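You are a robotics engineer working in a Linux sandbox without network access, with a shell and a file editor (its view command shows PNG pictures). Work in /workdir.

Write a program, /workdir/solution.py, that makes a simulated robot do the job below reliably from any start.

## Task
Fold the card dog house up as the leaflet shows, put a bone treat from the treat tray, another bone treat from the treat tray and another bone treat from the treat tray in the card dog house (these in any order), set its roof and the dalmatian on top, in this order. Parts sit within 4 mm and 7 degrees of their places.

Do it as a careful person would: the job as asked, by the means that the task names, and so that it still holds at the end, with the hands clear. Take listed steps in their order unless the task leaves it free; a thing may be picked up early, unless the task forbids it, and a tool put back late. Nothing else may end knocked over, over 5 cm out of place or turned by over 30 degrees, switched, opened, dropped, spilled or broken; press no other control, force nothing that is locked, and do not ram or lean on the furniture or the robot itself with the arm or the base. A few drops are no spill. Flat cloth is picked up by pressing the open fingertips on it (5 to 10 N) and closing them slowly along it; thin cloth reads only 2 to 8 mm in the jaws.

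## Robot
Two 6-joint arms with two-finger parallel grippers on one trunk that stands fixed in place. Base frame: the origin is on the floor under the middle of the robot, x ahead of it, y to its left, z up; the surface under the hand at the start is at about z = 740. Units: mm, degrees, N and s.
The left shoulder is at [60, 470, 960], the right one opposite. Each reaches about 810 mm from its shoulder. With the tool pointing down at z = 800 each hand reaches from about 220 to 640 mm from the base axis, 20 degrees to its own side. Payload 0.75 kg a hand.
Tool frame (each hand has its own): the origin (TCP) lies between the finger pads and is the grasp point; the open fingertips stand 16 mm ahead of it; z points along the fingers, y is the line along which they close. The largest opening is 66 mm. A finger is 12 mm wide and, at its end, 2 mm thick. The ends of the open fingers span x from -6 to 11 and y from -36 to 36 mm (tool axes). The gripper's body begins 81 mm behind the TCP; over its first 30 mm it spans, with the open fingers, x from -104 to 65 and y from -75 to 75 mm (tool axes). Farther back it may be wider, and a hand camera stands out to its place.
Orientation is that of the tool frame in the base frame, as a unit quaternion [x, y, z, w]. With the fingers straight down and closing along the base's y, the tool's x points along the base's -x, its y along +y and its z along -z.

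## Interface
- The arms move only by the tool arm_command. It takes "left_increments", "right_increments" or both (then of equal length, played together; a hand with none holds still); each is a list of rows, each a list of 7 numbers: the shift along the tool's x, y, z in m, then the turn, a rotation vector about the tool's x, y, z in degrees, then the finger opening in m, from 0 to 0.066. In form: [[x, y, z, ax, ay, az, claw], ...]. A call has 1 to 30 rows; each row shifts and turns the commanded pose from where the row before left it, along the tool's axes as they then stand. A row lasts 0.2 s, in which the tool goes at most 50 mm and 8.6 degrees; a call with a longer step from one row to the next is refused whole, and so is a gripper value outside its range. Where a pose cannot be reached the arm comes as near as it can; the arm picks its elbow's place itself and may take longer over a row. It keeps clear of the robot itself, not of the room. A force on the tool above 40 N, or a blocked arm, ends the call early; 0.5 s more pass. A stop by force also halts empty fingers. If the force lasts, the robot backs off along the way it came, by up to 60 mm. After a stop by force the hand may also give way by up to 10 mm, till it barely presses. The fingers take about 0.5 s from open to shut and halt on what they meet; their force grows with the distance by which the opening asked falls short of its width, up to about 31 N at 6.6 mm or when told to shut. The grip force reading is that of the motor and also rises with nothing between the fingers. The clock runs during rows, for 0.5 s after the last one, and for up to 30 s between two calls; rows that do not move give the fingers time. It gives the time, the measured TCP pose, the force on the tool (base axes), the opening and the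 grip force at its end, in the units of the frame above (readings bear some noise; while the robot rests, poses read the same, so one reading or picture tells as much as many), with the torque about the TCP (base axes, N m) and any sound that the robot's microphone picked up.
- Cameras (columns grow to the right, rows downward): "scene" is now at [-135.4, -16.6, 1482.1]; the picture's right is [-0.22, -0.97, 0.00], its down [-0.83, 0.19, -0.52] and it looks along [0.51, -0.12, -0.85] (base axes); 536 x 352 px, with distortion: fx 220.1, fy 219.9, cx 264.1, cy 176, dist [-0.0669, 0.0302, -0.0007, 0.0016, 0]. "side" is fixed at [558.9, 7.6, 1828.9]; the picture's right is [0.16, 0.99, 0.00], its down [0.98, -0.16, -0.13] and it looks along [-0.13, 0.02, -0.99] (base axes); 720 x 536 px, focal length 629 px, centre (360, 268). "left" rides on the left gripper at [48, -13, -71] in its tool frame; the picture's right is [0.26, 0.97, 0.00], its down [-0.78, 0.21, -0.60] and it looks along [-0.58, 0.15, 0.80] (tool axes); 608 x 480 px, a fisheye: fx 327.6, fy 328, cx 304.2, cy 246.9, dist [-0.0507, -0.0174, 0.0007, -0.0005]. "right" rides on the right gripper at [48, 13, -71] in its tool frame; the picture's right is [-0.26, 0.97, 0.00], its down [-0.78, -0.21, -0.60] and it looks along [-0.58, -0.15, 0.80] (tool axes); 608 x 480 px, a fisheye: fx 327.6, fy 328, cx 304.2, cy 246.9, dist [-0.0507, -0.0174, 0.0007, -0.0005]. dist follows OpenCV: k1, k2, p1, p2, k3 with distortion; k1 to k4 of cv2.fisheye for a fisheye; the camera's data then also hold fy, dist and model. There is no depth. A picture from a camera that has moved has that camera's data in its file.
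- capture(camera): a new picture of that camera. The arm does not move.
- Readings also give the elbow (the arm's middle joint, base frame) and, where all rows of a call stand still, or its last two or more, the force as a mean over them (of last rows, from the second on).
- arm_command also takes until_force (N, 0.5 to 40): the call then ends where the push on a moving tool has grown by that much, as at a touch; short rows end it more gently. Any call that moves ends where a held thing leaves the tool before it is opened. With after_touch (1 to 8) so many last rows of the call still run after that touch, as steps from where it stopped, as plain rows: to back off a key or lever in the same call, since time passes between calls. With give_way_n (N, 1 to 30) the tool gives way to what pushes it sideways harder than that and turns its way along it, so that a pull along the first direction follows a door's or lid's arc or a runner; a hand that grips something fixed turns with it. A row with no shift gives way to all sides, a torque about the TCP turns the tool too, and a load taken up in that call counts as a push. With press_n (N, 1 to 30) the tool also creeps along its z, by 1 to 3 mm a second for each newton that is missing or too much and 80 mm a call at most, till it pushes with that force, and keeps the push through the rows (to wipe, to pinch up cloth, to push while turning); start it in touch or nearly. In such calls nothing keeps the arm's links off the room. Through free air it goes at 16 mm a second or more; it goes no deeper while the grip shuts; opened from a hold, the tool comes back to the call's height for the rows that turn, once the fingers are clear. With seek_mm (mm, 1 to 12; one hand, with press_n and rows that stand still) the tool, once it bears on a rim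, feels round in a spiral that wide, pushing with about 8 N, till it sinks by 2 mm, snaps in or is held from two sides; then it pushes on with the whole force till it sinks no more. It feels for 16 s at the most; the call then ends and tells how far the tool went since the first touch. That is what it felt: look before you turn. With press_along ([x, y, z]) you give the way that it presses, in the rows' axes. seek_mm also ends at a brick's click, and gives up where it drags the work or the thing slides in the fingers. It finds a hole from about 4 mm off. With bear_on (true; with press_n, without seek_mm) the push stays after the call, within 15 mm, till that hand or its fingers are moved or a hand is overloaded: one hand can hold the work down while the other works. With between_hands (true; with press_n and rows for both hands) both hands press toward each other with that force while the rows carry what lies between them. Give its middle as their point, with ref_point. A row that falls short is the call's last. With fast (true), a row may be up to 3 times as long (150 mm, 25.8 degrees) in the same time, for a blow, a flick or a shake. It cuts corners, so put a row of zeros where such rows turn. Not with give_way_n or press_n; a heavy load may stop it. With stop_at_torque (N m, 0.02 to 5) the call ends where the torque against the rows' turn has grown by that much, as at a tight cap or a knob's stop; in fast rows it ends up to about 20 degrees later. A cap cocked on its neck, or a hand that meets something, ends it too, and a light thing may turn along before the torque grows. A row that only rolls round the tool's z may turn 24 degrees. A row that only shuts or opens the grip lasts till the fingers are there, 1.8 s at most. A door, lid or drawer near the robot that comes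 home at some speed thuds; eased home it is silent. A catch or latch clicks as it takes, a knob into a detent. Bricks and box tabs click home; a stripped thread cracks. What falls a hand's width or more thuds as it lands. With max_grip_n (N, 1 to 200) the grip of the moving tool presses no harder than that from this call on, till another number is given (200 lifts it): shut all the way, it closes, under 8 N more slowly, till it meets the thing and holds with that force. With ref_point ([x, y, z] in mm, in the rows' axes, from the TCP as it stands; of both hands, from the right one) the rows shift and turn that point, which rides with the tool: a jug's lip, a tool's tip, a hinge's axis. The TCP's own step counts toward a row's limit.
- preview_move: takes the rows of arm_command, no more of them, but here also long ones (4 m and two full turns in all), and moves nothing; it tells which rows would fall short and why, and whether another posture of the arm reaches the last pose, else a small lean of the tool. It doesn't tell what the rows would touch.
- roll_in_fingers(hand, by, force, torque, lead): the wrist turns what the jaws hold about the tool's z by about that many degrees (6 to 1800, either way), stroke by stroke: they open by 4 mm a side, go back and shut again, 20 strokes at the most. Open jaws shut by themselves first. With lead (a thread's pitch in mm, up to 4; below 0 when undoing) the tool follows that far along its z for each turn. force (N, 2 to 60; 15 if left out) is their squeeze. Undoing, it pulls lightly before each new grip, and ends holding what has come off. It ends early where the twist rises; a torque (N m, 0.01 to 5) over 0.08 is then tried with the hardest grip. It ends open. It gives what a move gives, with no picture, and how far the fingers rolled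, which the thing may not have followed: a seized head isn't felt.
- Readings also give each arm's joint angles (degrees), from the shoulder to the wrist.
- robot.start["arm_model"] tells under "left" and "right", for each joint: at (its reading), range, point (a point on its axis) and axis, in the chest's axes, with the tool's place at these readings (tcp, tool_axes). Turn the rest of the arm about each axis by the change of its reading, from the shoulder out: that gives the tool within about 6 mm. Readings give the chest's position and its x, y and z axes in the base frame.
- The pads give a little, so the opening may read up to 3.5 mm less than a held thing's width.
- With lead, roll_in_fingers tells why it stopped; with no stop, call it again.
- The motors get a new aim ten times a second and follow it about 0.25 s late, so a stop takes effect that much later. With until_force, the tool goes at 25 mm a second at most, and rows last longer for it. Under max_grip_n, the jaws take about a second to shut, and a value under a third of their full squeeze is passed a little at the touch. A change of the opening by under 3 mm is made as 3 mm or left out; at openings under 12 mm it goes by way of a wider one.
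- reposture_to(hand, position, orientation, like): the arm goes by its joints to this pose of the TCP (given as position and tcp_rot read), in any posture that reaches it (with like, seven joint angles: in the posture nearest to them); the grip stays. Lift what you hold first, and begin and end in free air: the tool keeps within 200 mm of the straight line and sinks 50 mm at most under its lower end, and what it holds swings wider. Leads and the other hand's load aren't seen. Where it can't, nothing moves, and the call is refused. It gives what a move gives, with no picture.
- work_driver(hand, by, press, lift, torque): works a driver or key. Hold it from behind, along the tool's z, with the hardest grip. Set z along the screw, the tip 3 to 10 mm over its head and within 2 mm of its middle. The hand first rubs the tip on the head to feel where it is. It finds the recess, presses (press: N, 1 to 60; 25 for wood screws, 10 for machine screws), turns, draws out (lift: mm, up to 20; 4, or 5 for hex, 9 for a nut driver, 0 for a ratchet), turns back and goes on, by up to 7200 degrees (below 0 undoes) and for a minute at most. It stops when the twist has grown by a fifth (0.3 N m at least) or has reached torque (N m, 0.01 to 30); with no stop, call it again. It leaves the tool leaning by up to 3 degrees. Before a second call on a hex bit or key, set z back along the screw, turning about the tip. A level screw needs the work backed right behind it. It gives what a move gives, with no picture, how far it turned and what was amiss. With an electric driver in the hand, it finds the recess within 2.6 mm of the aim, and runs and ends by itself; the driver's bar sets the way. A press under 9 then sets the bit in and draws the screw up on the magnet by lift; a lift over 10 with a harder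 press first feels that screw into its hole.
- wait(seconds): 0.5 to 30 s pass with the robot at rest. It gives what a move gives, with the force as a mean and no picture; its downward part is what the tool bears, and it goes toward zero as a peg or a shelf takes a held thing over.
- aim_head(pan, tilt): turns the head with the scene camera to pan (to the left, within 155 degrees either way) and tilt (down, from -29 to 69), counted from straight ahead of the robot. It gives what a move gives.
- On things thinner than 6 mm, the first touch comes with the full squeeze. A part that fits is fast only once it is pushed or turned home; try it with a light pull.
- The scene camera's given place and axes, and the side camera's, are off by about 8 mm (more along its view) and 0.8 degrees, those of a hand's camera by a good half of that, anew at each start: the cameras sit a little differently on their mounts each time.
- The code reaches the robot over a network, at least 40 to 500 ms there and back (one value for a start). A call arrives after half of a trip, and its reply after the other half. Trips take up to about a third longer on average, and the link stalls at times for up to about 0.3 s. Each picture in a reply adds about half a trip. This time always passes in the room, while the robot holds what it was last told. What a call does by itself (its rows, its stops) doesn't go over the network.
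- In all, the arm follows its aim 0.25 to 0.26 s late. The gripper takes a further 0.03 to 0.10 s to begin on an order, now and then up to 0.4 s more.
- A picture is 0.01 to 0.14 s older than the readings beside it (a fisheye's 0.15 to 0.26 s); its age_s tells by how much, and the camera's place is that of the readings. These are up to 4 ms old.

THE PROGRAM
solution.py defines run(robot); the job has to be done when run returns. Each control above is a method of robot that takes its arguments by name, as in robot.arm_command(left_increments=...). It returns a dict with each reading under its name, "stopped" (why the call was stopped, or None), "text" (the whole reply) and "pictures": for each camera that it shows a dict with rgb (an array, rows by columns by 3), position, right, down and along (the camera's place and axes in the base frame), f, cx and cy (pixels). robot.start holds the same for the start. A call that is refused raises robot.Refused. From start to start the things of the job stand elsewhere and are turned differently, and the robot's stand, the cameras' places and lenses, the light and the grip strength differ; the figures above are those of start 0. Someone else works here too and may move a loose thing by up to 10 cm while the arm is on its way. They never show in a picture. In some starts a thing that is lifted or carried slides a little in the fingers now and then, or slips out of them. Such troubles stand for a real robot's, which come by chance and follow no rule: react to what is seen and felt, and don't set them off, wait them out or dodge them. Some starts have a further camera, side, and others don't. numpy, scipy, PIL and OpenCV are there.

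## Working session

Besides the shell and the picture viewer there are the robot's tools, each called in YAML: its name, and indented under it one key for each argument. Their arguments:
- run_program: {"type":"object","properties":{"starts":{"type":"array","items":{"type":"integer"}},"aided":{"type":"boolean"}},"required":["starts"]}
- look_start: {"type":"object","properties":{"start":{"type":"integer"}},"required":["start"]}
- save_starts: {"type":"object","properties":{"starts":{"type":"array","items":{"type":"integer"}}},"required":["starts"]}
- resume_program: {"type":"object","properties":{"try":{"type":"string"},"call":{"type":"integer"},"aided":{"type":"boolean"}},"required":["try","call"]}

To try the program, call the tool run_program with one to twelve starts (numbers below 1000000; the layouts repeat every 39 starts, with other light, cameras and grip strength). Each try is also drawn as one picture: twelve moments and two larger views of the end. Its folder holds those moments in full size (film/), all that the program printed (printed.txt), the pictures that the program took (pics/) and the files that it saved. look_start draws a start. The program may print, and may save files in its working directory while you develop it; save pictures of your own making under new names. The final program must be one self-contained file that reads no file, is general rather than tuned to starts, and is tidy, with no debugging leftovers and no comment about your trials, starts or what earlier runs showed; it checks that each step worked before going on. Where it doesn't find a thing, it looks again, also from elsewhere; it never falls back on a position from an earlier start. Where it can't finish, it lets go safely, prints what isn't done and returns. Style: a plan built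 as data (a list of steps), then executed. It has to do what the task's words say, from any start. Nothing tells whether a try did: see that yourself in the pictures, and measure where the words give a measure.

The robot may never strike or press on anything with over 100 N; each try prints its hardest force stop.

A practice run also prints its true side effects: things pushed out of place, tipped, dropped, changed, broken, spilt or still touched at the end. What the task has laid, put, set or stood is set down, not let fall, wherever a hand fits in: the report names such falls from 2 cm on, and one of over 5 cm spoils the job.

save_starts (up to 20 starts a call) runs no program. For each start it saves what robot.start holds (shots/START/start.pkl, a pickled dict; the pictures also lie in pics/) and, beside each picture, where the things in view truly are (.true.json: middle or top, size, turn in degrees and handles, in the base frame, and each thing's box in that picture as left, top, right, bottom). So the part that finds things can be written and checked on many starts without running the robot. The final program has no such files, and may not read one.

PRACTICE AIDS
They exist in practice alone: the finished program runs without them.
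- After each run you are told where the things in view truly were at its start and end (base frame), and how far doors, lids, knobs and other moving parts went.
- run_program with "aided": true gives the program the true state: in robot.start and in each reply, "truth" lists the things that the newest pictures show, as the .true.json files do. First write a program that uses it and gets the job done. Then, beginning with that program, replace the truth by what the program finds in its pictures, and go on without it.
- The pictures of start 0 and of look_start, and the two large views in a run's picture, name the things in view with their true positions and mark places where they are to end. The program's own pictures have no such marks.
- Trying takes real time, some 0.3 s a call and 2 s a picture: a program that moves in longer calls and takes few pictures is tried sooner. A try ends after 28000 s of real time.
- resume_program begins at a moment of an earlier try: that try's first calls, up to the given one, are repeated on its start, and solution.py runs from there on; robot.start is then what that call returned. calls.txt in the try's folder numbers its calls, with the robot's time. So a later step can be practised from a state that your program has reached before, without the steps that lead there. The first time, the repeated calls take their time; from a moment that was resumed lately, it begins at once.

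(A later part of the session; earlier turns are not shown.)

run_program:
  starts: [65,70,71,72,73,74,75,76,77,78,79]

```text
start 65: the program ran to its end; ended at 1054 s after 605 calls; force stops 0; side effects: none; picture: runs/049_start65/film.png
truly, at the start (base frame, mm): card dog house middle [487.0, -17.0, 741.0], turned -82.0 degrees; bone treat middle [327.0, 280.0, 753.0], turned -179.0 degrees; card dog house inside top [491.0, -16.0, 742.0], turned -82.0 degrees; bone treat middle [324.0, 218.0, 753.0], turned -172.0 degrees; bone treat middle [329.0, 342.0, 753.0], turned 174.0 degrees; red dog house roof middle [481.0, -359.0, 792.0], turned 172.0 degrees; stamped dalmatian middle [318.0, -358.0, 804.0], turned -109.0 degrees; card dog house front gable middle [391.0, -31.0, 741.0], turned to -0.0 degrees (shut 90.0, open 0.0); card dog house right front ear middle [421.0, -120.0, 741.0], turned to 0.0 degrees (shut 90.0, open 0.0); card dog house left front ear middle [395.0, 64.0, 741.0], turned to -0.0 degrees (shut 90.0, open 0.0); treat tray middle [327.0, 280.0, 746.0], turned -179.0 degrees; card dog house left inner wall middle [466.0, 135.0, 741.0], turned to -0.0 degrees (shut 90.0, open 0.0); card dog house left wall top middle [470.0, 107.0, 741.0], turned to -0.0 degrees (shut 90.0, open 0.0); card dog house right outer wall middle [501.0, -113.0, 741.0], turned to 0.0 degrees (shut 90.0, open 0.0); card dog house left outer wall middle [474.0, 79.0, 741.0], turned to 0.0 degrees (shut 90.0, open 0.0); card dog house right wall top middle [505.0, -141.0, 741.0], turned to -0.0 degrees (shut 90.0, open 0.0)
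truly, at the end (base frame, mm): card dog house middle [365.0, -25.0, 741.0], turned -179.0 degrees; bone treat middle [367.0, -23.0, 750.0], turned -87.0 degrees; card dog house inside top [365.0, -29.0, 742.0], turned -179.0 degrees; bone treat middle [335.0, -27.0, 750.0], turned -90.0 degrees; bone treat middle [400.0, -17.0, 750.0], turned -86.0 degrees; red dog house roof middle [365.0, -26.0, 825.0], turned -179.0 degrees; stamped dalmatian middle [365.0, -26.0, 897.0], turned -179.0 degrees; roof holder middle [392.0, -382.0, 754.0], turned -109.0 degrees; treat tray middle [327.0, 280.0, 746.0], turned -179.0 degrees; card dog house back gable middle [366.0, -82.0, 783.0], turned to 89.3 degrees (shut 90.0, open 0.0); card dog house right back ear middle [297.0, -59.0, 766.0], turned to 89.5 degrees (shut 90.0, open 0.0); card dog house right outer wall middle [294.0, -27.0, 767.0], turned to 89.5 degrees (shut 90.0, open 0.0); card dog house front gable middle [364.0, 31.0, 783.0], turned to 89.1 degrees (shut 90.0, open 0.0)
truly, parts that move: card dog house front gable turns from 90 (shut) to 0 (open) degrees: -0 at the start, -0 to 151.7 on the way, 89.1 at the end; card dog house right front ear turns from 90 (shut) to 0 (open) degrees: 0 at the start, -26.1 to 153.4 on the way, 89.5 at the end; card dog house left front ear turns from 90 (shut) to 0 (open) degrees: -0 at the start, -26.1 to 141.3 on the way, 89.5 at the end; card dog house left inner wall turns from 90 (shut) to 0 (open) degrees: -0 at the start, -0.1 to 97.6 on the way, 91.5 at the end; card dog house left wall top turns from 90 (shut) to 0 (open) degrees: -0 at the start, -0 to 100.2 on the way, 88.8 at the end; card dog house right outer wall turns from 90 (shut) to 0 (open) degrees: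 0 at the start, -0.2 to 90.5 on the way, 89.5 at the end; card dog house left outer wall turns from 90 (shut) to 0 (open) degrees: 0 at the start, -0.5 to 90.4 on the way, 89.5 at the end; card dog house right wall top turns from 90 (shut) to 0 (open) degrees: -0 at the start, -0 to 102.7 on the way, 88.4 at the end
All steps are done.

start 70: the program ran to its end; ended at 1043 s after 596 calls; force stops 0; side effects: none; picture: runs/049_start70/film.png
truly, at the start (base frame, mm): card dog house middle [426.0, 80.0, 741.0], turned -125.0 degrees; bone treat middle [441.0, 376.0, 753.0], turned -66.0 degrees; card dog house inside top [429.0, 78.0, 742.0], turned -125.0 degrees; bone treat middle [383.0, 354.0, 753.0], turned -73.0 degrees; bone treat middle [499.0, 397.0, 753.0], turned -59.0 degrees; red dog house roof middle [450.0, -263.0, 792.0], turned 52.0 degrees; stamped dalmatian middle [321.0, -334.0, 804.0], turned -78.0 degrees; card dog house right inner wall middle [339.0, -46.0, 741.0], turned to -0.0 degrees (shut 90.0, open 0.0); card dog house right wall top middle [355.0, -23.0, 741.0], turned to -0.0 degrees (shut 90.0, open 0.0); card dog house right outer wall middle [371.0, 0.0, 741.0], turned to 0.0 degrees (shut 90.0, open 0.0); card dog house right back ear middle [439.0, -42.0, 741.0], turned to 0.0 degrees (shut 90.0, open 0.0); card dog house right front ear middle [307.0, 50.0, 741.0], turned to 0.0 degrees (shut 90.0, open 0.0); card dog house back gable middle [506.0, 25.0, 741.0], turned to -0.0 degrees (shut 90.0, open 0.0); card dog house front gable middle [345.0, 136.0, 741.0], turned to -0.0 degrees (shut 90.0, open 0.0); card dog house left front ear middle [412.0, 202.0, 741.0], turned to -0.0 degrees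 (shut 90.0, open 0.0); card dog house left outer wall middle [481.0, 160.0, 741.0], turned to 0.0 degrees (shut 90.0, open 0.0)
truly, at the end (base frame, mm): card dog house middle [358.0, 4.0, 741.0], turned 0.0 degrees; bone treat middle [356.0, 5.0, 750.0], turned 91.0 degrees; card dog house inside top [358.0, 8.0, 742.0], turned 0.0 degrees; bone treat middle [328.0, 3.0, 750.0], turned 86.0 degrees; bone treat middle [393.0, 3.0, 750.0], turned 90.0 degrees; red dog house roof middle [358.0, 3.0, 825.0], turned 0.0 degrees; stamped dalmatian middle [358.0, 3.0, 897.0], turned 0.0 degrees; roof holder middle [397.0, -318.0, 754.0], turned -78.0 degrees; treat tray middle [441.0, 376.0, 746.0], turned -66.0 degrees; card dog house front gable middle [358.0, -53.0, 783.0], turned to 89.5 degrees (shut 90.0, open 0.0); card dog house back gable middle [358.0, 60.0, 783.0], turned to 90.0 degrees (shut 90.0, open 0.0); card dog house left front ear middle [289.0, -28.0, 766.0], turned to 89.5 degrees (shut 90.0, open 0.0); card dog house left back ear middle [289.0, 35.0, 765.0], turned to 89.5 degrees (shut 90.0, open 0.0)
truly, parts that move: card dog house right inner wall turns from 90 (shut) to 0 (open) degrees: -0 at the start, -0.1 to 97.8 on the way, 90.8 at the end; card dog house right wall top turns from 90 (shut) to 0 (open) degrees: -0 at the start, -0 to 100.2 on the way, 89.2 at the end; card dog house right outer wall turns from 90 (shut) to 0 (open) degrees: 0 at the start, -0.1 to 90.4 on the way, 89.5 at the end; card dog house right back ear turns from 90 (shut) to 0 (open) degrees: 0 at the start, -26.2 to 140.6 on the way, 89.5 at the end; card dog house right front ear turns from 90 (shut) to 0 (open) degrees: 0 at the start, -29.9 to 148.4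 on the way, 89.5 at the end; card dog house back gable turns from 90 (shut) to 0 (open) degrees: -0 at the start, -0 to 151.7 on the way, 90 at the end; card dog house front gable turns from 90 (shut) to 0 (open) degrees: -0 at the start, -0 to 153.6 on the way, 89.5 at the end; card dog house left front ear turns from 90 (shut) to 0 (open) degrees: -0 at the start, -29.9 to 142.6 on the way, 89.5 at the end
All steps are done.

start 71: the program ran to its end; ended at 1168 s after 661 calls; force stops 0; side effects: none; picture: runs/049_start71/film.png
truly, at the start (base frame, mm): card dog house middle [484.0, 0.0, 741.0], turned 69.0 degrees; bone treat middle [411.0, 345.0, 753.0], turned 6.0 degrees; card dog house inside top [480.0, 2.0, 742.0], turned 69.0 degrees; bone treat middle [400.0, 222.0, 753.0], turned -8.0 degrees; bone treat middle [405.0, 284.0, 753.0], turned -1.0 degrees; red dog house roof middle [551.0, -365.0, 792.0], turned -125.0 degrees; stamped dalmatian middle [409.0, -290.0, 804.0], turned -99.0 degrees; card dog house left inner wall middle [428.0, -142.0, 741.0], turned to -0.0 degrees (shut 90.0, open 0.0); card dog house right back ear middle [443.0, 116.0, 741.0], turned to 0.0 degrees (shut 90.0, open 0.0); card dog house left wall top middle [438.0, -116.0, 741.0], turned to -0.0 degrees (shut 90.0, open 0.0); card dog house left outer wall middle [449.0, -90.0, 741.0], turned to 0.0 degrees (shut 90.0, open 0.0); card dog house left back ear middle [375.0, -57.0, 741.0], turned to 0.0 degrees (shut 90.0, open 0.0); card dog house back gable middle [393.0, 36.0, 741.0], turned to -0.0 degrees (shut 90.0, open 0.0); treat tray middle [405.0, 284.0, 746.0], turned -1.0 degrees; card dog house right outer wall middle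 [520.0, 91.0, 741.0], turned to 0.0 degrees (shut 90.0, open 0.0); card dog house right wall top middle [530.0, 117.0, 741.0], turned to -0.0 degrees (shut 90.0, open 0.0)
truly, at the end (base frame, mm): card dog house middle [380.0, -27.0, 741.0], turned 0.0 degrees; bone treat middle [380.0, -24.0, 750.0], turned 91.0 degrees; card dog house inside top [380.0, -23.0, 742.0], turned 0.0 degrees; bone treat middle [348.0, -28.0, 750.0], turned 92.0 degrees; bone treat middle [414.0, -25.0, 750.0], turned 91.0 degrees; red dog house roof middle [380.0, -26.0, 825.0], turned -180.0 degrees; stamped dalmatian middle [380.0, -26.0, 897.0], turned 0.0 degrees; treat tray middle [409.0, 297.0, 746.0], turned -2.0 degrees; roof holder middle [486.0, -302.0, 754.0], turned -99.0 degrees; card dog house front gable middle [380.0, -83.0, 783.0], turned to 89.9 degrees (shut 90.0, open 0.0); card dog house left front ear middle [312.0, -59.0, 765.0], turned to 89.5 degrees (shut 90.0, open 0.0); card dog house left wall top middle [311.0, -28.0, 793.0], turned to 90.1 degrees (shut 90.0, open 0.0); card dog house left outer wall middle [309.0, -28.0, 767.0], turned to 89.5 degrees (shut 90.0, open 0.0); card dog house left inner wall middle [314.0, -28.0, 767.0], turned to 90.0 degrees (shut 90.0, open 0.0)
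truly, parts that move: card dog house left inner wall turns from 90 (shut) to 0 (open) degrees: -0 at the start, -0.4 to 97 on the way, 90 at the end; card dog house right back ear turns from 90 (shut) to 0 (open) degrees: 0 at the start, -22.7 to 142.9 on the way, 89.5 at the end; card dog house left wall top turns from 90 (shut) to 0 (open) degrees: -0 at the start, -0 to 103.6 on the way, 90.1 at the end; card dog house left outer wall turns from 90 (shut) to 0 (open) degrees: 0 at the start, -0.6 to 90.4 on the way, 89.5 at the end; card dog house left back ear turns from 90 (shut) to 0 (open) degrees: 0 at the start, -22.7 to 151.8 on the way, 89.5 at the end; card dog house back gable turns from 90 (shut) to 0 (open) degrees: -0 at the start, -0 to 150.6 on the way, 89.8 at the end; card dog house right outer wall turns from 90 (shut) to 0 (open) degrees: 0 at the start, -57.2 to 90.4 on the way, 89.5 at the end; card dog house right wall top turns from 90 (shut) to 0 (open) degrees: -0 at the start, -0 to 100.4 on the way, 87.8 at the end
Trying to raise the second gable: the fold can't be made out
All steps are done.

start 72: the program ran to its end; ended at 976 s after 497 calls; force stops 0; side effects: none; picture: runs/049_start72/film.png
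truly, at the start (base frame, mm): card dog house middle [468.0, -48.0, 741.0], turned -80.0 degrees; bone treat middle [407.0, 277.0, 753.0], turned -44.0 degrees; card dog house inside top [472.0, -47.0, 742.0], turned -80.0 degrees; bone treat middle [448.0, 323.0, 753.0], turned -37.0 degrees; bone treat middle [489.0, 370.0, 753.0], turned -30.0 degrees; red dog house roof middle [507.0, -370.0, 792.0], turned -116.0 degrees; stamped dalmatian middle [346.0, -326.0, 804.0], turned -92.0 degrees; card dog house front gable middle [371.0, -64.0, 741.0], turned to -0.0 degrees (shut 90.0, open 0.0); card dog house right front ear middle [404.0, -153.0, 741.0], turned to 0.0 degrees (shut 90.0, open 0.0); card dog house right outer wall middle [484.0, -143.0, 741.0], turned to 0.0 degrees (shut 90.0, open 0.0); card dog house left inner wall middle [442.0, 103.0, 741.0], turned to -0.0 degrees (shut 90.0, open 0.0); card dog house left front ear middle [373.0, 30.0, 741.0], turned to -0.0 degrees (shut 90.0, open 0.0); card dog house right wall top middle [489.0, -171.0, 741.0], turned to -0.0 degrees (shut 90.0, open 0.0); card dog house left wall top middle [447.0, 76.0, 741.0], turned to -0.0 degrees (shut 90.0, open 0.0); card dog house right inner wall middle [493.0, -199.0, 741.0], turned to -0.0 degrees (shut 90.0, open 0.0); treat tray middle [448.0, 323.0, 746.0], turned -37.0 degrees
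truly, at the end (base frame, mm): card dog house middle [389.0, -17.0, 741.0], turned 94.0 degrees; bone treat middle [407.0, 277.0, 753.0], turned -44.0 degrees; card dog house inside top [385.0, -18.0, 742.0], turned 94.0 degrees; bone treat middle [448.0, 323.0, 753.0], turned -37.0 degrees; bone treat middle [489.0, 370.0, 753.0], turned -30.0 degrees; red dog house roof middle [507.0, -370.0, 792.0], turned -116.0 degrees; stamped dalmatian middle [346.0, -326.0, 804.0], turned -92.0 degrees; card dog house back gable middle [333.0, -22.0, 783.0], turned to 89.7 degrees (shut 90.0, open 0.0); card dog house left back ear middle [362.0, -88.0, 766.0], turned to 90.2 degrees (shut 90.0, open 0.0); card dog house right front ear middle [416.0, 52.0, 766.0], turned to 91.7 degrees (shut 90.0, open 0.0); card dog house right back ear middle [352.0, 50.0, 766.0], turned to 84.8 degrees (shut 90.0, open 0.0); card dog house front gable middle [446.0, -13.0, 783.0], turned to 88.3 degrees (shut 90.0, open 0.0); card dog house left front ear middle [427.0, -86.0, 766.0], turned to 82.5 degrees (shut 90.0, open 0.0); card dog house left outer wall middle [396.0, -114.0, 741.0], turned to 0.7 degrees (shut 90.0, open 0.0); card dog house right outer wall middle [381.0, 79.0, 741.0], turned to 0.3 degrees (shut 90.0, open 0.0); card dog house left wall top middle [398.0, -142.0, 742.0], turned to 0.8 degrees (shut 90.0, open 0.0)
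truly, parts that move: card dog house front gable turns from 90 (shut) to 0 (open) degrees: -0 at the start, -0 to 151 on the way, 88.3 at the end; card dog house right front ear turns from 90 (shut) to 0 (open) degrees: 0 at the start, -24 to 154.3 on the way, 91.7 at the end; card dog house right outer wall turns from 90 (shut) to 0 (open) degrees: 0 at the start, -0.2 to 3.3 on the way, 0.3 at the end; card dog house left inner wall turns from 90 (shut) to 0 (open) degrees: -0 at the start, -0.1 to -0 on the way, -0.1 at the end; card dog house left front ear turns from 90 (shut) to 0 (open) degrees: -0 at the start, -24 to 139.2 on the way, 82.5 at the end; card dog house right wall top turns from 90 (shut) to 0 (open) degrees: -0 at the start, -0.3 to 3 on the way, -0.3 at the end; card dog house left wall top turns from 90 (shut) to 0 (open) degrees: -0 at the start, -0 to 2.6 on the way, 0.8 at the end; card dog house right inner wall turns from 90 (shut) to 0 (open) degrees: -0 at the start, -0.2 to -0 on the way, -0.2 at the end
Trying to raise one wall and lock it over its ears: the wall doesn't come up
Trying to raise one wall and lock it over its ears: the wall doesn't come up
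Trying to raise one wall and lock it over its ears: the wall doesn't come up
Trying to raise one wall and lock it over its ears: the wall doesn't come up
Trying to raise one wall and lock it over its ears: the wall doesn't come up
Not done: raise one wall and lock it over its ears; raise the other wall and lock it over its ears; set the house between the hands and find its door; put the first treat in; put the second treat in; put the third treat in; set the roof on; set the dalmatian on top

start 73: the program ran to its end; ended at 970 s after 564 calls; force stops 0; side effects: none; picture: runs/049_start73/film.png
truly, at the start (base frame, mm): card dog house middle [416.0, 54.0, 741.0], turned 71.0 degrees; bone treat middle [473.0, 405.0, 753.0], turned -41.0 degrees; card dog house inside top [412.0, 55.0, 742.0], turned 71.0 degrees; bone treat middle [376.0, 328.0, 753.0], turned -55.0 degrees; bone treat middle [424.0, 367.0, 753.0], turned -48.0 degrees; red dog house roof middle [403.0, -359.0, 792.0], turned 92.0 degrees; stamped dalmatian middle [289.0, -245.0, 804.0], turned -98.0 degrees; card dog house left wall top middle [375.0, -64.0, 741.0], turned to -0.0 degrees (shut 90.0, open 0.0); card dog house left outer wall middle [384.0, -38.0, 741.0], turned to 0.0 degrees (shut 90.0, open 0.0); card dog house left inner wall middle [366.0, -91.0, 741.0], turned to -0.0 degrees (shut 90.0, open 0.0); card dog house left back ear middle [310.0, -7.0, 741.0], turned to 0.0 degrees (shut 90.0, open 0.0); card dog house right back ear middle [370.0, 168.0, 741.0], turned to 0.0 degrees (shut 90.0, open 0.0); card dog house left front ear middle [462.0, -60.0, 741.0], turned to -0.0 degrees (shut 90.0, open 0.0); card dog house right inner wall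 middle [466.0, 199.0, 741.0], turned to -0.0 degrees (shut 90.0, open 0.0); card dog house right wall top middle [457.0, 173.0, 741.0], turned to -0.0 degrees (shut 90.0, open 0.0); card dog house back gable middle [324.0, 86.0, 741.0], turned to -0.0 degrees (shut 90.0, open 0.0)
truly, at the end (base frame, mm): card dog house middle [363.0, -12.0, 741.0], turned 178.0 degrees; card dog house inside top [363.0, -16.0, 742.0], turned 178.0 degrees; bone treat middle [330.0, -10.0, 750.0], turned 89.0 degrees; bone treat middle [398.0, -9.0, 750.0], turned 89.0 degrees; red dog house roof middle [363.0, -12.0, 825.0], turned 178.0 degrees; stamped dalmatian middle [363.0, -12.0, 897.0], turned 178.0 degrees; treat tray middle [424.0, 367.0, 746.0], turned -48.0 degrees; roof holder middle [366.0, -256.0, 754.0], turned -98.0 degrees; card dog house back gable middle [361.0, -68.0, 783.0], turned to 89.5 degrees (shut 90.0, open 0.0); card dog house front gable middle [365.0, 44.0, 783.0], turned to 89.9 degrees (shut 90.0, open 0.0); card dog house right back ear middle [293.0, -41.0, 766.0], turned to 89.5 degrees (shut 90.0, open 0.0); card dog house right front ear middle [295.0, 22.0, 765.0], turned to 89.5 degrees (shut 90.0, open 0.0)
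truly, parts that move: card dog house left wall top turns from 90 (shut) to 0 (open) degrees: -0 at the start, -0 to 100.6 on the way, 90.5 at the end; card dog house left outer wall turns from 90 (shut) to 0 (open) degrees: 0 at the start, -0.1 to 90.4 on the way, 89.5 at the end; card dog house left inner wall turns from 90 (shut) to 0 (open) degrees: -0 at the start, -0 to 105 on the way, 89.6 at the end; card dog house left back ear turns from 90 (shut) to 0 (open) degrees: 0 at the start, -28.6 to 150.6 on the way, 89.5 at the end; card dog house right back ear turns from 90 (shut) to 0 (open) degrees: 0 at the start, -28.7 to 139.7 on the way, 89.5 at the end; card dog house left front ear turns from 90 (shut) to 0 (open) degrees: -0 at the start, -27.5 to 137.5 on the way, 89.5 at the end; card dog house right inner wall turns from 90 (shut) to 0 (open) degrees: -0 at the start, -0.1 to 102.1 on the way, 92.7 at the end; card dog house right wall top turns from 90 (shut) to 0 (open) degrees: -0 at the start, -0 to 97.5 on the way, 87.7 at the end
All steps are done.

start 74: the program ran to its end; ended at 1876 s after 1143 calls; force stops 0; side effects: none; picture: runs/049_start74/film.png
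truly, at the start (base frame, mm): card dog house middle [360.0, 113.0, 741.0], turned -121.0 degrees; bone treat middle [314.0, 434.0, 753.0], turned 7.0 degrees; card dog house inside top [363.0, 111.0, 742.0], turned -121.0 degrees; bone treat middle [310.0, 372.0, 753.0], turned 0.0 degrees; bone treat middle [306.0, 310.0, 753.0], turned -7.0 degrees; red dog house roof middle [362.0, -205.0, 792.0], turned -84.0 degrees; stamped dalmatian middle [288.0, -323.0, 804.0], turned -60.0 degrees; treat tray middle [310.0, 372.0, 746.0], turned 0.0 degrees; card dog house right back ear middle [381.0, -8.0, 741.0], turned to 0.0 degrees (shut 90.0, open 0.0); card dog house right inner wall middle [281.0, -18.0, 741.0], turned to -0.0 degrees (shut 90.0, open 0.0); card dog house right wall top middle [295.0, 6.0, 741.0], turned to -0.0 degrees (shut 90.0, open 0.0); card dog house right outer wall middle [310.0, 30.0, 741.0], turned to 0.0 degrees (shut 90.0, open 0.0); card dog house left front ear middle [339.0, 234.0, 741.0], turned to -0.0 degrees (shut 90.0, open 0.0); card dog house left inner wall middle [439.0, 245.0, 741.0], turned to -0.0 degrees (shut 90.0, open 0.0); card dog house left wall top middle [424.0, 221.0, 741.0], turned to -0.0 degrees (shut 90.0, open 0.0); card dog house left outer wall middle [410.0, 197.0, 741.0], turned to 0.0 degrees (shut 90.0, open 0.0)
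truly, at the end (base frame, mm): card dog house middle [360.0, -27.0, 741.0], turned 178.0 degrees; bone treat middle [358.0, -22.0, 750.0], turned 87.0 degrees; card dog house inside top [360.0, -31.0, 742.0], turned 178.0 degrees; bone treat middle [328.0, -26.0, 750.0], turned 87.0 degrees; bone treat middle [394.0, -27.0, 750.0], turned 90.0 degrees; red dog house roof middle [359.0, -40.0, 827.0], turned 178.0 degrees; stamped dalmatian middle [288.0, -323.0, 804.0], turned -60.0 degrees; card dog house right wall top middle [291.0, -25.0, 793.0], turned to 89.4 degrees (shut 90.0, open 0.0); card dog house back gable middle [358.0, -84.0, 783.0], turned to 88.9 degrees (shut 90.0, open 0.0); card dog house left wall top middle [428.0, -30.0, 793.0], turned to 88.1 degrees (shut 90.0, open 0.0); card dog house front gable middle [362.0, 30.0, 783.0], turned to 87.8 degrees (shut 90.0, open 0.0); card dog house right inner wall middle [294.0, -25.0, 768.0], turned to 90.4 degrees (shut 90.0, open 0.0); card dog house right outer wall middle [289.0, -25.0, 767.0], turned to 89.5 degrees (shut 90.0, open 0.0); card dog house left inner wall middle [426.0, -30.0, 768.0], turned to 91.8 degrees (shut 90.0, open 0.0); card dog house right back ear middle [290.0, -57.0, 766.0], turned to 89.5 degrees (shut 90.0, open 0.0); card dog house left outer wall middle [431.0, -30.0, 767.0], turned to 89.5 degrees (shut 90.0, open 0.0)
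truly, parts that move: card dog house right back ear turns from 90 (shut) to 0 (open) degrees: 0 at the start, -27.5 to 137.4 on the way, 89.5 at the end; card dog house right inner wall turns from 90 (shut) to 0 (open) degrees: -0 at the start, -0.1 to 105.2 on the way, 90.4 at the end; card dog house right wall top turns from 90 (shut) to 0 (open) degrees: -0 at the start, -0 to 100.1 on the way, 89.4 at the end; card dog house right outer wall turns from 90 (shut) to 0 (open) degrees: 0 at the start, -0.2 to 90.5 on the way, 89.5 at the end; card dog house left front ear turns from 90 (shut) to 0 (open) degrees: -0 at the start, -28.5 to 140.5 on the way, 89.5 at the end; card dog house left inner wall turns from 90 (shut) to 0 (open) degrees: -0 at the start, -0.1 to 98.9 on the way, 91.8 at the end; card dog house left wall top turns from 90 (shut) to 0 (open) degrees: -0 at the start, -0 to 100.1 on the way, 88.1 at the end; card dog house left outer wall turns from 90 (shut) to 0 (open) degrees: 0 at the start, -0.1 to 90.5 on the way, 89.5 at the end
Trying to set the roof on: the house is not where it was
Trying to set the roof on: the house is not where it was
Trying to set the roof on: the house is not where it was
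Trying to set the roof on: the house is not where it was
Trying to set the roof on: the roof doesn't sit on the house
Not done: set the roof on; set the dalmatian on top

start 75: the program ran to its end; ended at 1220 s after 633 calls; force stops 0; side effects: none; picture: runs/049_start75/film.png
truly, at the start (base frame, mm): card dog house middle [497.0, -21.0, 741.0], turned -66.0 degrees; bone treat middle [516.0, 332.0, 753.0], turned -53.0 degrees; card dog house inside top [501.0, -19.0, 742.0], turned -66.0 degrees; bone treat middle [405.0, 277.0, 753.0], turned -67.0 degrees; bone treat middle [461.0, 305.0, 753.0], turned -60.0 degrees; red dog house roof middle [504.0, -407.0, 792.0], turned -72.0 degrees; stamped dalmatian middle [395.0, -355.0, 804.0], turned -88.0 degrees; card dog house left inner wall middle [436.0, 120.0, 741.0], turned to -0.0 degrees (shut 90.0, open 0.0); card dog house left front ear middle [386.0, 32.0, 741.0], turned to -0.0 degrees (shut 90.0, open 0.0); card dog house left wall top middle [447.0, 94.0, 741.0], turned to -0.0 degrees (shut 90.0, open 0.0); card dog house left outer wall middle [458.0, 68.0, 741.0], turned to 0.0 degrees (shut 90.0, open 0.0); card dog house front gable middle [408.0, -60.0, 741.0], turned to -0.0 degrees (shut 90.0, open 0.0); treat tray middle [461.0, 305.0, 746.0], turned -60.0 degrees; card dog house left back ear middle [533.0, 97.0, 741.0], turned to 0.0 degrees (shut 90.0, open 0.0); card dog house right front ear middle [461.0, -138.0, 741.0], turned to 0.0 degrees (shut 90.0, open 0.0); card dog house back gable middle [587.0, 19.0, 741.0], turned to -0.0 degrees (shut 90.0, open 0.0)
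truly, at the end (base frame, mm): card dog house middle [385.0, -22.0, 741.0], turned 179.0 degrees; bone treat middle [385.0, -19.0, 750.0], turned 91.0 degrees; card dog house inside top [385.0, -26.0, 742.0], turned 179.0 degrees; bone treat middle [353.0, -22.0, 750.0], turned 89.0 degrees; bone treat middle [420.0, -22.0, 750.0], turned 89.0 degrees; red dog house roof middle [385.0, -20.0, 825.0], turned -1.0 degrees; stamped dalmatian middle [385.0, -20.0, 897.0], turned 179.0 degrees; roof holder middle [473.0, -351.0, 754.0], turned -88.0 degrees; treat tray middle [461.0, 305.0, 746.0], turned -60.0 degrees; card dog house back gable middle [384.0, -79.0, 783.0], turned to 88.7 degrees (shut 90.0, open 0.0); card dog house right back ear middle [316.0, -53.0, 766.0], turned to 89.5 degrees (shut 90.0, open 0.0); card dog house right wall top middle [316.0, -21.0, 793.0], turned to 89.6 degrees (shut 90.0, open 0.0)
truly, parts that move: card dog house left inner wall turns from 90 (shut) to 0 (open) degrees: -0 at the start, -0 to 104.5 on the way, 90.2 at the end; card dog house left front ear turns from 90 (shut) to 0 (open) degrees: -0 at the start, -23.5 to 142.6 on the way, 89.5 at the end; card dog house left wall top turns from 90 (shut) to 0 (open) degrees: -0 at the start, -0 to 100.3 on the way, 89.9 at the end; card dog house left outer wall turns from 90 (shut) to 0 (open) degrees: 0 at the start, -0.1 to 90.4 on the way, 89.5 at the end; card dog house front gable turns from 90 (shut) to 0 (open) degrees: -0 at the start, -0 to 150.8 on the way, 88.5 at the end; card dog house left back ear turns from 90 (shut) to 0 (open) degrees: 0 at the start, -26.1 to 151.9 on the way, 89.5 at the end; card dog house right front ear turns from 90 (shut) to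 0 (open) degrees: 0 at the start, -23.5 to 152.1 on the way, 89.5 at the end; card dog house back gable turns from 90 (shut) to 0 (open) degrees: -0 at the start, -0 to 151.7 on the way, 88.7 at the end
All steps are done.

start 76: the program ran to its end; ended at 1090 s after 596 calls; force stops 0; side effects: none; picture: runs/049_start76/film.png
truly, at the start (base frame, mm): card dog house middle [346.0, -52.0, 741.0], turned -100.0 degrees; bone treat middle [479.0, 288.0, 753.0], turned -102.0 degrees; card dog house inside top [350.0, -52.0, 742.0], turned -100.0 degrees; bone treat middle [539.0, 272.0, 753.0], turned -95.0 degrees; bone treat middle [419.0, 305.0, 753.0], turned -109.0 degrees; red dog house roof middle [447.0, -308.0, 796.0], turned 73.0 degrees; stamped dalmatian middle [320.0, -332.0, 804.0], turned -89.0 degrees; card dog house left inner wall middle [372.0, 99.0, 741.0], turned to -0.0 degrees (shut 90.0, open 0.0); card dog house left wall top middle [368.0, 72.0, 741.0], turned to -0.0 degrees (shut 90.0, open 0.0); card dog house left outer wall middle [363.0, 44.0, 741.0], turned to 0.0 degrees (shut 90.0, open 0.0); card dog house left front ear middle [283.0, 54.0, 741.0], turned to -0.0 degrees (shut 90.0, open 0.0); card dog house left back ear middle [441.0, 26.0, 741.0], turned to 0.0 degrees (shut 90.0, open 0.0); treat tray middle [479.0, 288.0, 746.0], turned -102.0 degrees; card dog house right outer wall middle [329.0, -147.0, 741.0], turned to 0.0 degrees (shut 90.0, open 0.0); card dog house right wall top middle [324.0, -175.0, 741.0], turned to -0.0 degrees (shut 90.0, open 0.0); card dog house right inner wall middle [319.0, -203.0, 741.0], turned to -0.0 degrees (shut 90.0, open 0.0)
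truly, at the end (base frame, mm): card dog house middle [368.0, -11.0, 741.0], turned 0.0 degrees; bone treat middle [367.0, -8.0, 750.0], turned 90.0 degrees; card dog house inside top [368.0, -7.0, 742.0], turned 0.0 degrees; bone treat middle [333.0, -10.0, 750.0], turned 90.0 degrees; bone treat middle [400.0, -10.0, 750.0], turned 91.0 degrees; red dog house roof middle [368.0, -11.0, 825.0], turned 0.0 degrees; stamped dalmatian middle [368.0, -11.0, 897.0], turned 0.0 degrees; roof holder middle [397.0, -331.0, 754.0], turned -89.0 degrees; treat tray middle [479.0, 288.0, 746.0], turned -102.0 degrees; card dog house front gable middle [368.0, -68.0, 783.0], turned to 88.9 degrees (shut 90.0, open 0.0); card dog house left front ear middle [299.0, -43.0, 766.0], turned to 89.5 degrees (shut 90.0, open 0.0); card dog house back gable middle [368.0, 46.0, 783.0], turned to 88.6 degrees (shut 90.0, open 0.0); card dog house left wall top middle [299.0, -11.0, 793.0], turned to 89.0 degrees (shut 90.0, open 0.0)
truly, parts that move: card dog house left inner wall turns from 90 (shut) to 0 (open) degrees: -0 at the start, -0.1 to 105 on the way, 91.4 at the end; card dog house left wall top turns from 90 (shut) to 0 (open) degrees: -0 at the start, -0 to 104.1 on the way, 89 at the end; card dog house left outer wall turns from 90 (shut) to 0 (open) degrees: 0 at the start, -0.3 to 90.5 on the way, 89.5 at the end; card dog house left front ear turns from 90 (shut) to 0 (open) degrees: -0 at the start, -22.5 to 143.3 on the way, 89.5 at the end; card dog house left back ear turns from 90 (shut) to 0 (open) degrees: 0 at the start, -27.4 to 148.2 on the way, 89.5 at the end; card dog house right outer wall turns from 90 (shut) to 0 (open) degrees: 0 at the start,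 -0.2 to 90.4 on the way, 89.5 at the end; card dog house right wall top turns from 90 (shut) to 0 (open) degrees: -0 at the start, -0 to 101 on the way, 90.3 at the end; card dog house right inner wall turns from 90 (shut) to 0 (open) degrees: -0 at the start, -0.1 to 103.9 on the way, 89.8 at the end
All steps are done.

start 77: the program ran to its end; ended at 1194 s after 591 calls; force stops 0; side effects: none; picture: runs/049_start77/film.png
truly, at the start (base frame, mm): card dog house middle [436.0, 31.0, 741.0], turned -108.0 degrees; bone treat middle [340.0, 370.0, 753.0], turned 176.0 degrees; card dog house inside top [440.0, 30.0, 742.0], turned -108.0 degrees; bone treat middle [339.0, 246.0, 753.0], turned -170.0 degrees; bone treat middle [339.0, 308.0, 753.0], turned -177.0 degrees; red dog house roof middle [480.0, -380.0, 792.0], turned -14.0 degrees; stamped dalmatian middle [303.0, -394.0, 804.0], turned -95.0 degrees; card dog house right front ear middle [331.0, -32.0, 741.0], turned to 0.0 degrees (shut 90.0, open 0.0); card dog house right inner wall middle [389.0, -114.0, 741.0], turned to -0.0 degrees (shut 90.0, open 0.0); card dog house right wall top middle [398.0, -88.0, 741.0], turned to -0.0 degrees (shut 90.0, open 0.0); card dog house right outer wall middle [406.0, -61.0, 741.0], turned to 0.0 degrees (shut 90.0, open 0.0); card dog house front gable middle [343.0, 61.0, 741.0], turned to -0.0 degrees (shut 90.0, open 0.0); card dog house left front ear middle [388.0, 144.0, 741.0], turned to -0.0 degrees (shut 90.0, open 0.0); card dog house right back ear middle [484.0, -81.0, 741.0], turned to 0.0 degrees (shut 90.0, open 0.0); treat tray middle [339.0, 308.0, 746.0], turned -177.0 degrees; card dog house left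 outer wall middle [465.0, 124.0, 741.0], turned to 0.0 degrees (shut 90.0, open 0.0)
truly, at the end (base frame, mm): card dog house middle [382.0, -18.0, 741.0], turned -1.0 degrees; bone treat middle [381.0, -14.0, 750.0], turned -90.0 degrees; card dog house inside top [382.0, -14.0, 742.0], turned -1.0 degrees; bone treat middle [351.0, -19.0, 750.0], turned -91.0 degrees; bone treat middle [417.0, -18.0, 750.0], turned -91.0 degrees; red dog house roof middle [382.0, -17.0, 825.0], turned -1.0 degrees; stamped dalmatian middle [382.0, -17.0, 897.0], turned -1.0 degrees; roof holder middle [382.0, -400.0, 754.0], turned -95.0 degrees; treat tray middle [339.0, 308.0, 746.0], turned -177.0 degrees; card dog house front gable middle [380.0, -74.0, 783.0], turned to 89.2 degrees (shut 90.0, open 0.0); card dog house left front ear middle [312.0, -48.0, 766.0], turned to 89.5 degrees (shut 90.0, open 0.0); card dog house back gable middle [383.0, 39.0, 783.0], turned to 89.1 degrees (shut 90.0, open 0.0); card dog house left wall top middle [313.0, -16.0, 793.0], turned to 88.5 degrees (shut 90.0, open 0.0)
truly, parts that move: card dog house right front ear turns from 90 (shut) to 0 (open) degrees: 0 at the start, -27.5 to 151.3 on the way, 89.5 at the end; card dog house right inner wall turns from 90 (shut) to 0 (open) degrees: -0 at the start, -0.1 to 103.7 on the way, 91.4 at the end; card dog house right wall top turns from 90 (shut) to 0 (open) degrees: -0 at the start, -0 to 103.9 on the way, 88.6 at the end; card dog house right outer wall turns from 90 (shut) to 0 (open) degrees: 0 at the start, -0.6 to 90.5 on the way, 89.5 at the end; card dog house front gable turns from 90 (shut) to 0 (open) degrees: -0 at the start, -0 to 153 on the way, 89.2 at the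 end; card dog house left front ear turns from 90 (shut) to 0 (open) degrees: -0 at the start, -27.5 to 138.4 on the way, 89.5 at the end; card dog house right back ear turns from 90 (shut) to 0 (open) degrees: 0 at the start, -27.6 to 140.3 on the way, 89.5 at the end; card dog house left outer wall turns from 90 (shut) to 0 (open) degrees: 0 at the start, -0.1 to 90.5 on the way, 89.5 at the end
All steps are done.

start 78: the program ran to its end; ended at 1092 s after 592 calls; force stops 0; side effects: none; picture: runs/049_start78/film.png
truly, at the start (base frame, mm): card dog house middle [464.0, 38.0, 741.0], turned 120.0 degrees; bone treat middle [434.0, 399.0, 753.0], turned 82.0 degrees; card dog house inside top [460.0, 36.0, 742.0], turned 120.0 degrees; bone treat middle [492.0, 378.0, 753.0], turned 75.0 degrees; bone treat middle [551.0, 358.0, 753.0], turned 68.0 degrees; red dog house roof middle [518.0, -330.0, 792.0], turned -129.0 degrees; stamped dalmatian middle [379.0, -254.0, 804.0], turned -85.0 degrees; card dog house back gable middle [379.0, -12.0, 741.0], turned to -0.0 degrees (shut 90.0, open 0.0); card dog house left back ear middle [441.0, -83.0, 741.0], turned to 0.0 degrees (shut 90.0, open 0.0); card dog house left outer wall middle [513.0, -46.0, 741.0], turned to 0.0 degrees (shut 90.0, open 0.0); card dog house right back ear middle [347.0, 77.0, 741.0], turned to 0.0 degrees (shut 90.0, open 0.0); roof holder middle [457.0, -247.0, 754.0], turned -85.0 degrees; card dog house left wall top middle [527.0, -71.0, 741.0], turned to -0.0 degrees (shut 90.0, open 0.0); card dog house left inner wall middle [541.0, -95.0, 741.0], turned to -0.0 degrees (shut 90.0, open 0.0); treat tray middle [492.0, 378.0, 746.0],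 turned 75.0 degrees; card dog house right inner wall middle [386.0, 170.0, 741.0], turned to -0.0 degrees (shut 90.0, open 0.0)
truly, at the end (base frame, mm): card dog house middle [379.0, -6.0, 741.0], turned 0.0 degrees; bone treat middle [380.0, -8.0, 750.0], turned -92.0 degrees; card dog house inside top [379.0, -2.0, 742.0], turned 0.0 degrees; bone treat middle [346.0, -4.0, 750.0], turned -91.0 degrees; bone treat middle [415.0, -7.0, 750.0], turned -91.0 degrees; red dog house roof middle [379.0, -5.0, 825.0], turned 180.0 degrees; stamped dalmatian middle [379.0, -5.0, 897.0], turned 0.0 degrees; treat tray middle [492.0, 378.0, 746.0], turned 75.0 degrees; roof holder middle [456.0, -247.0, 754.0], turned -85.0 degrees; card dog house front gable middle [379.0, -63.0, 783.0], turned to 89.1 degrees (shut 90.0, open 0.0); card dog house back gable middle [380.0, 51.0, 783.0], turned to 89.4 degrees (shut 90.0, open 0.0); card dog house left front ear middle [311.0, -37.0, 766.0], turned to 89.5 degrees (shut 90.0, open 0.0); card dog house left back ear middle [311.0, 26.0, 766.0], turned to 89.5 degrees (shut 90.0, open 0.0)
truly, parts that move: card dog house back gable turns from 90 (shut) to 0 (open) degrees: -0 at the start, -0 to 151.6 on the way, 89.4 at the end; card dog house left back ear turns from 90 (shut) to 0 (open) degrees: 0 at the start, -25.8 to 153.7 on the way, 89.5 at the end; card dog house left outer wall turns from 90 (shut) to 0 (open) degrees: 0 at the start, -0.1 to 90.4 on the way, 89.5 at the end; card dog house right back ear turns from 90 (shut) to 0 (open) degrees: 0 at the start, -25.7 to 139.6 on the way, 89.5 at the end; card dog house left wall top turns from 90 (shut) to 0 (open) degrees: -0 at the start, -0 to 100.6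 on the way, 89.2 at the end; card dog house left inner wall turns from 90 (shut) to 0 (open) degrees: -0 at the start, -0.1 to 95.7 on the way, 91 at the end; card dog house right inner wall turns from 90 (shut) to 0 (open) degrees: -0 at the start, -0 to 105.6 on the way, 90.1 at the end; card dog house right wall top turns from 90 (shut) to 0 (open) degrees: -0 at the start, -0 to 103.9 on the way, 89.7 at the end
All steps are done.

start 79: the program ran to its end; ended at 1169 s after 597 calls; force stops 0; side effects: none; picture: runs/049_start79/film.png
truly, at the start (base frame, mm): card dog house middle [448.0, -67.0, 741.0], turned -53.0 degrees; bone treat middle [406.0, 225.0, 753.0], turned 121.0 degrees; card dog house inside top [451.0, -65.0, 742.0], turned -53.0 degrees; bone treat middle [465.0, 246.0, 753.0], turned 114.0 degrees; bone treat middle [523.0, 267.0, 753.0], turned 107.0 degrees; red dog house roof middle [476.0, -308.0, 792.0], turned 70.0 degrees; stamped dalmatian middle [301.0, -401.0, 804.0], turned -84.0 degrees; card dog house left inner wall middle [356.0, 55.0, 741.0], turned to -0.0 degrees (shut 90.0, open 0.0); card dog house left wall top middle [373.0, 33.0, 741.0], turned to -0.0 degrees (shut 90.0, open 0.0); card dog house front gable middle [370.0, -126.0, 741.0], turned to -0.0 degrees (shut 90.0, open 0.0); card dog house left outer wall middle [390.0, 10.0, 741.0], turned to 0.0 degrees (shut 90.0, open 0.0); card dog house left back ear middle [457.0, 55.0, 741.0], turned to 0.0 degrees (shut 90.0, open 0.0); treat tray middle [465.0, 246.0, 746.0], turned 114.0 degrees; card dog house left front ear middle [328.0, -41.0, 741.0], turned to -0.0 degrees (shut 90.0, open 0.0); card dog house right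 front ear middle [439.0, -190.0, 741.0], turned to -0.0 degrees (shut 90.0, open 0.0); card dog house right outer wall middle [506.0, -145.0, 741.0], turned to 0.0 degrees (shut 90.0, open 0.0)
truly, at the end (base frame, mm): card dog house middle [363.0, -33.0, 741.0], turned 179.0 degrees; bone treat middle [363.0, -30.0, 750.0], turned -90.0 degrees; card dog house inside top [363.0, -37.0, 742.0], turned 179.0 degrees; bone treat middle [332.0, -34.0, 750.0], turned -90.0 degrees; bone treat middle [396.0, -33.0, 750.0], turned -90.0 degrees; red dog house roof middle [363.0, -33.0, 825.0], turned -1.0 degrees; stamped dalmatian middle [363.0, -33.0, 897.0], turned 179.0 degrees; roof holder middle [379.0, -392.0, 754.0], turned -84.0 degrees; treat tray middle [461.0, 256.0, 746.0], turned 109.0 degrees; card dog house back gable middle [363.0, -89.0, 783.0], turned to 90.6 degrees (shut 90.0, open 0.0); card dog house right back ear middle [294.0, -64.0, 765.0], turned to 89.5 degrees (shut 90.0, open 0.0); card dog house right outer wall middle [292.0, -32.0, 767.0], turned to 89.5 degrees (shut 90.0, open 0.0); card dog house right inner wall middle [297.0, -32.0, 768.0], turned to 89.8 degrees (shut 90.0, open 0.0)
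truly, parts that move: card dog house left inner wall turns from 90 (shut) to 0 (open) degrees: -0 at the start, -0 to 105 on the way, 90.2 at the end; card dog house left wall top turns from 90 (shut) to 0 (open) degrees: -0 at the start, -0 to 100.3 on the way, 89 at the end; card dog house front gable turns from 90 (shut) to 0 (open) degrees: -0 at the start, -0 to 152.1 on the way, 90.4 at the end; card dog house left outer wall turns from 90 (shut) to 0 (open) degrees: 0 at the start, -0.1 to 90.4 on the way, 89.5 at the end; card dog house left back ear turns from 90 (shut) to 0 (open) degrees: 0 at the start, -26.6 to 152.6 on the way, 89.5 at the end; card dog house left front ear turns from 90 (shut) to 0 (open) degrees: -0 at the start, -27.5 to 140.6 on the way, 89.5 at the end; card dog house right front ear turns from 90 (shut) to 0 (open) degrees: -0 at the start, -27.5 to 150.9 on the way, 89.5 at the end; card dog house right outer wall turns from 90 (shut) to 0 (open) degrees: 0 at the start, -0.3 to 90.5 on the way, 89.5 at the end
All steps are done.
```

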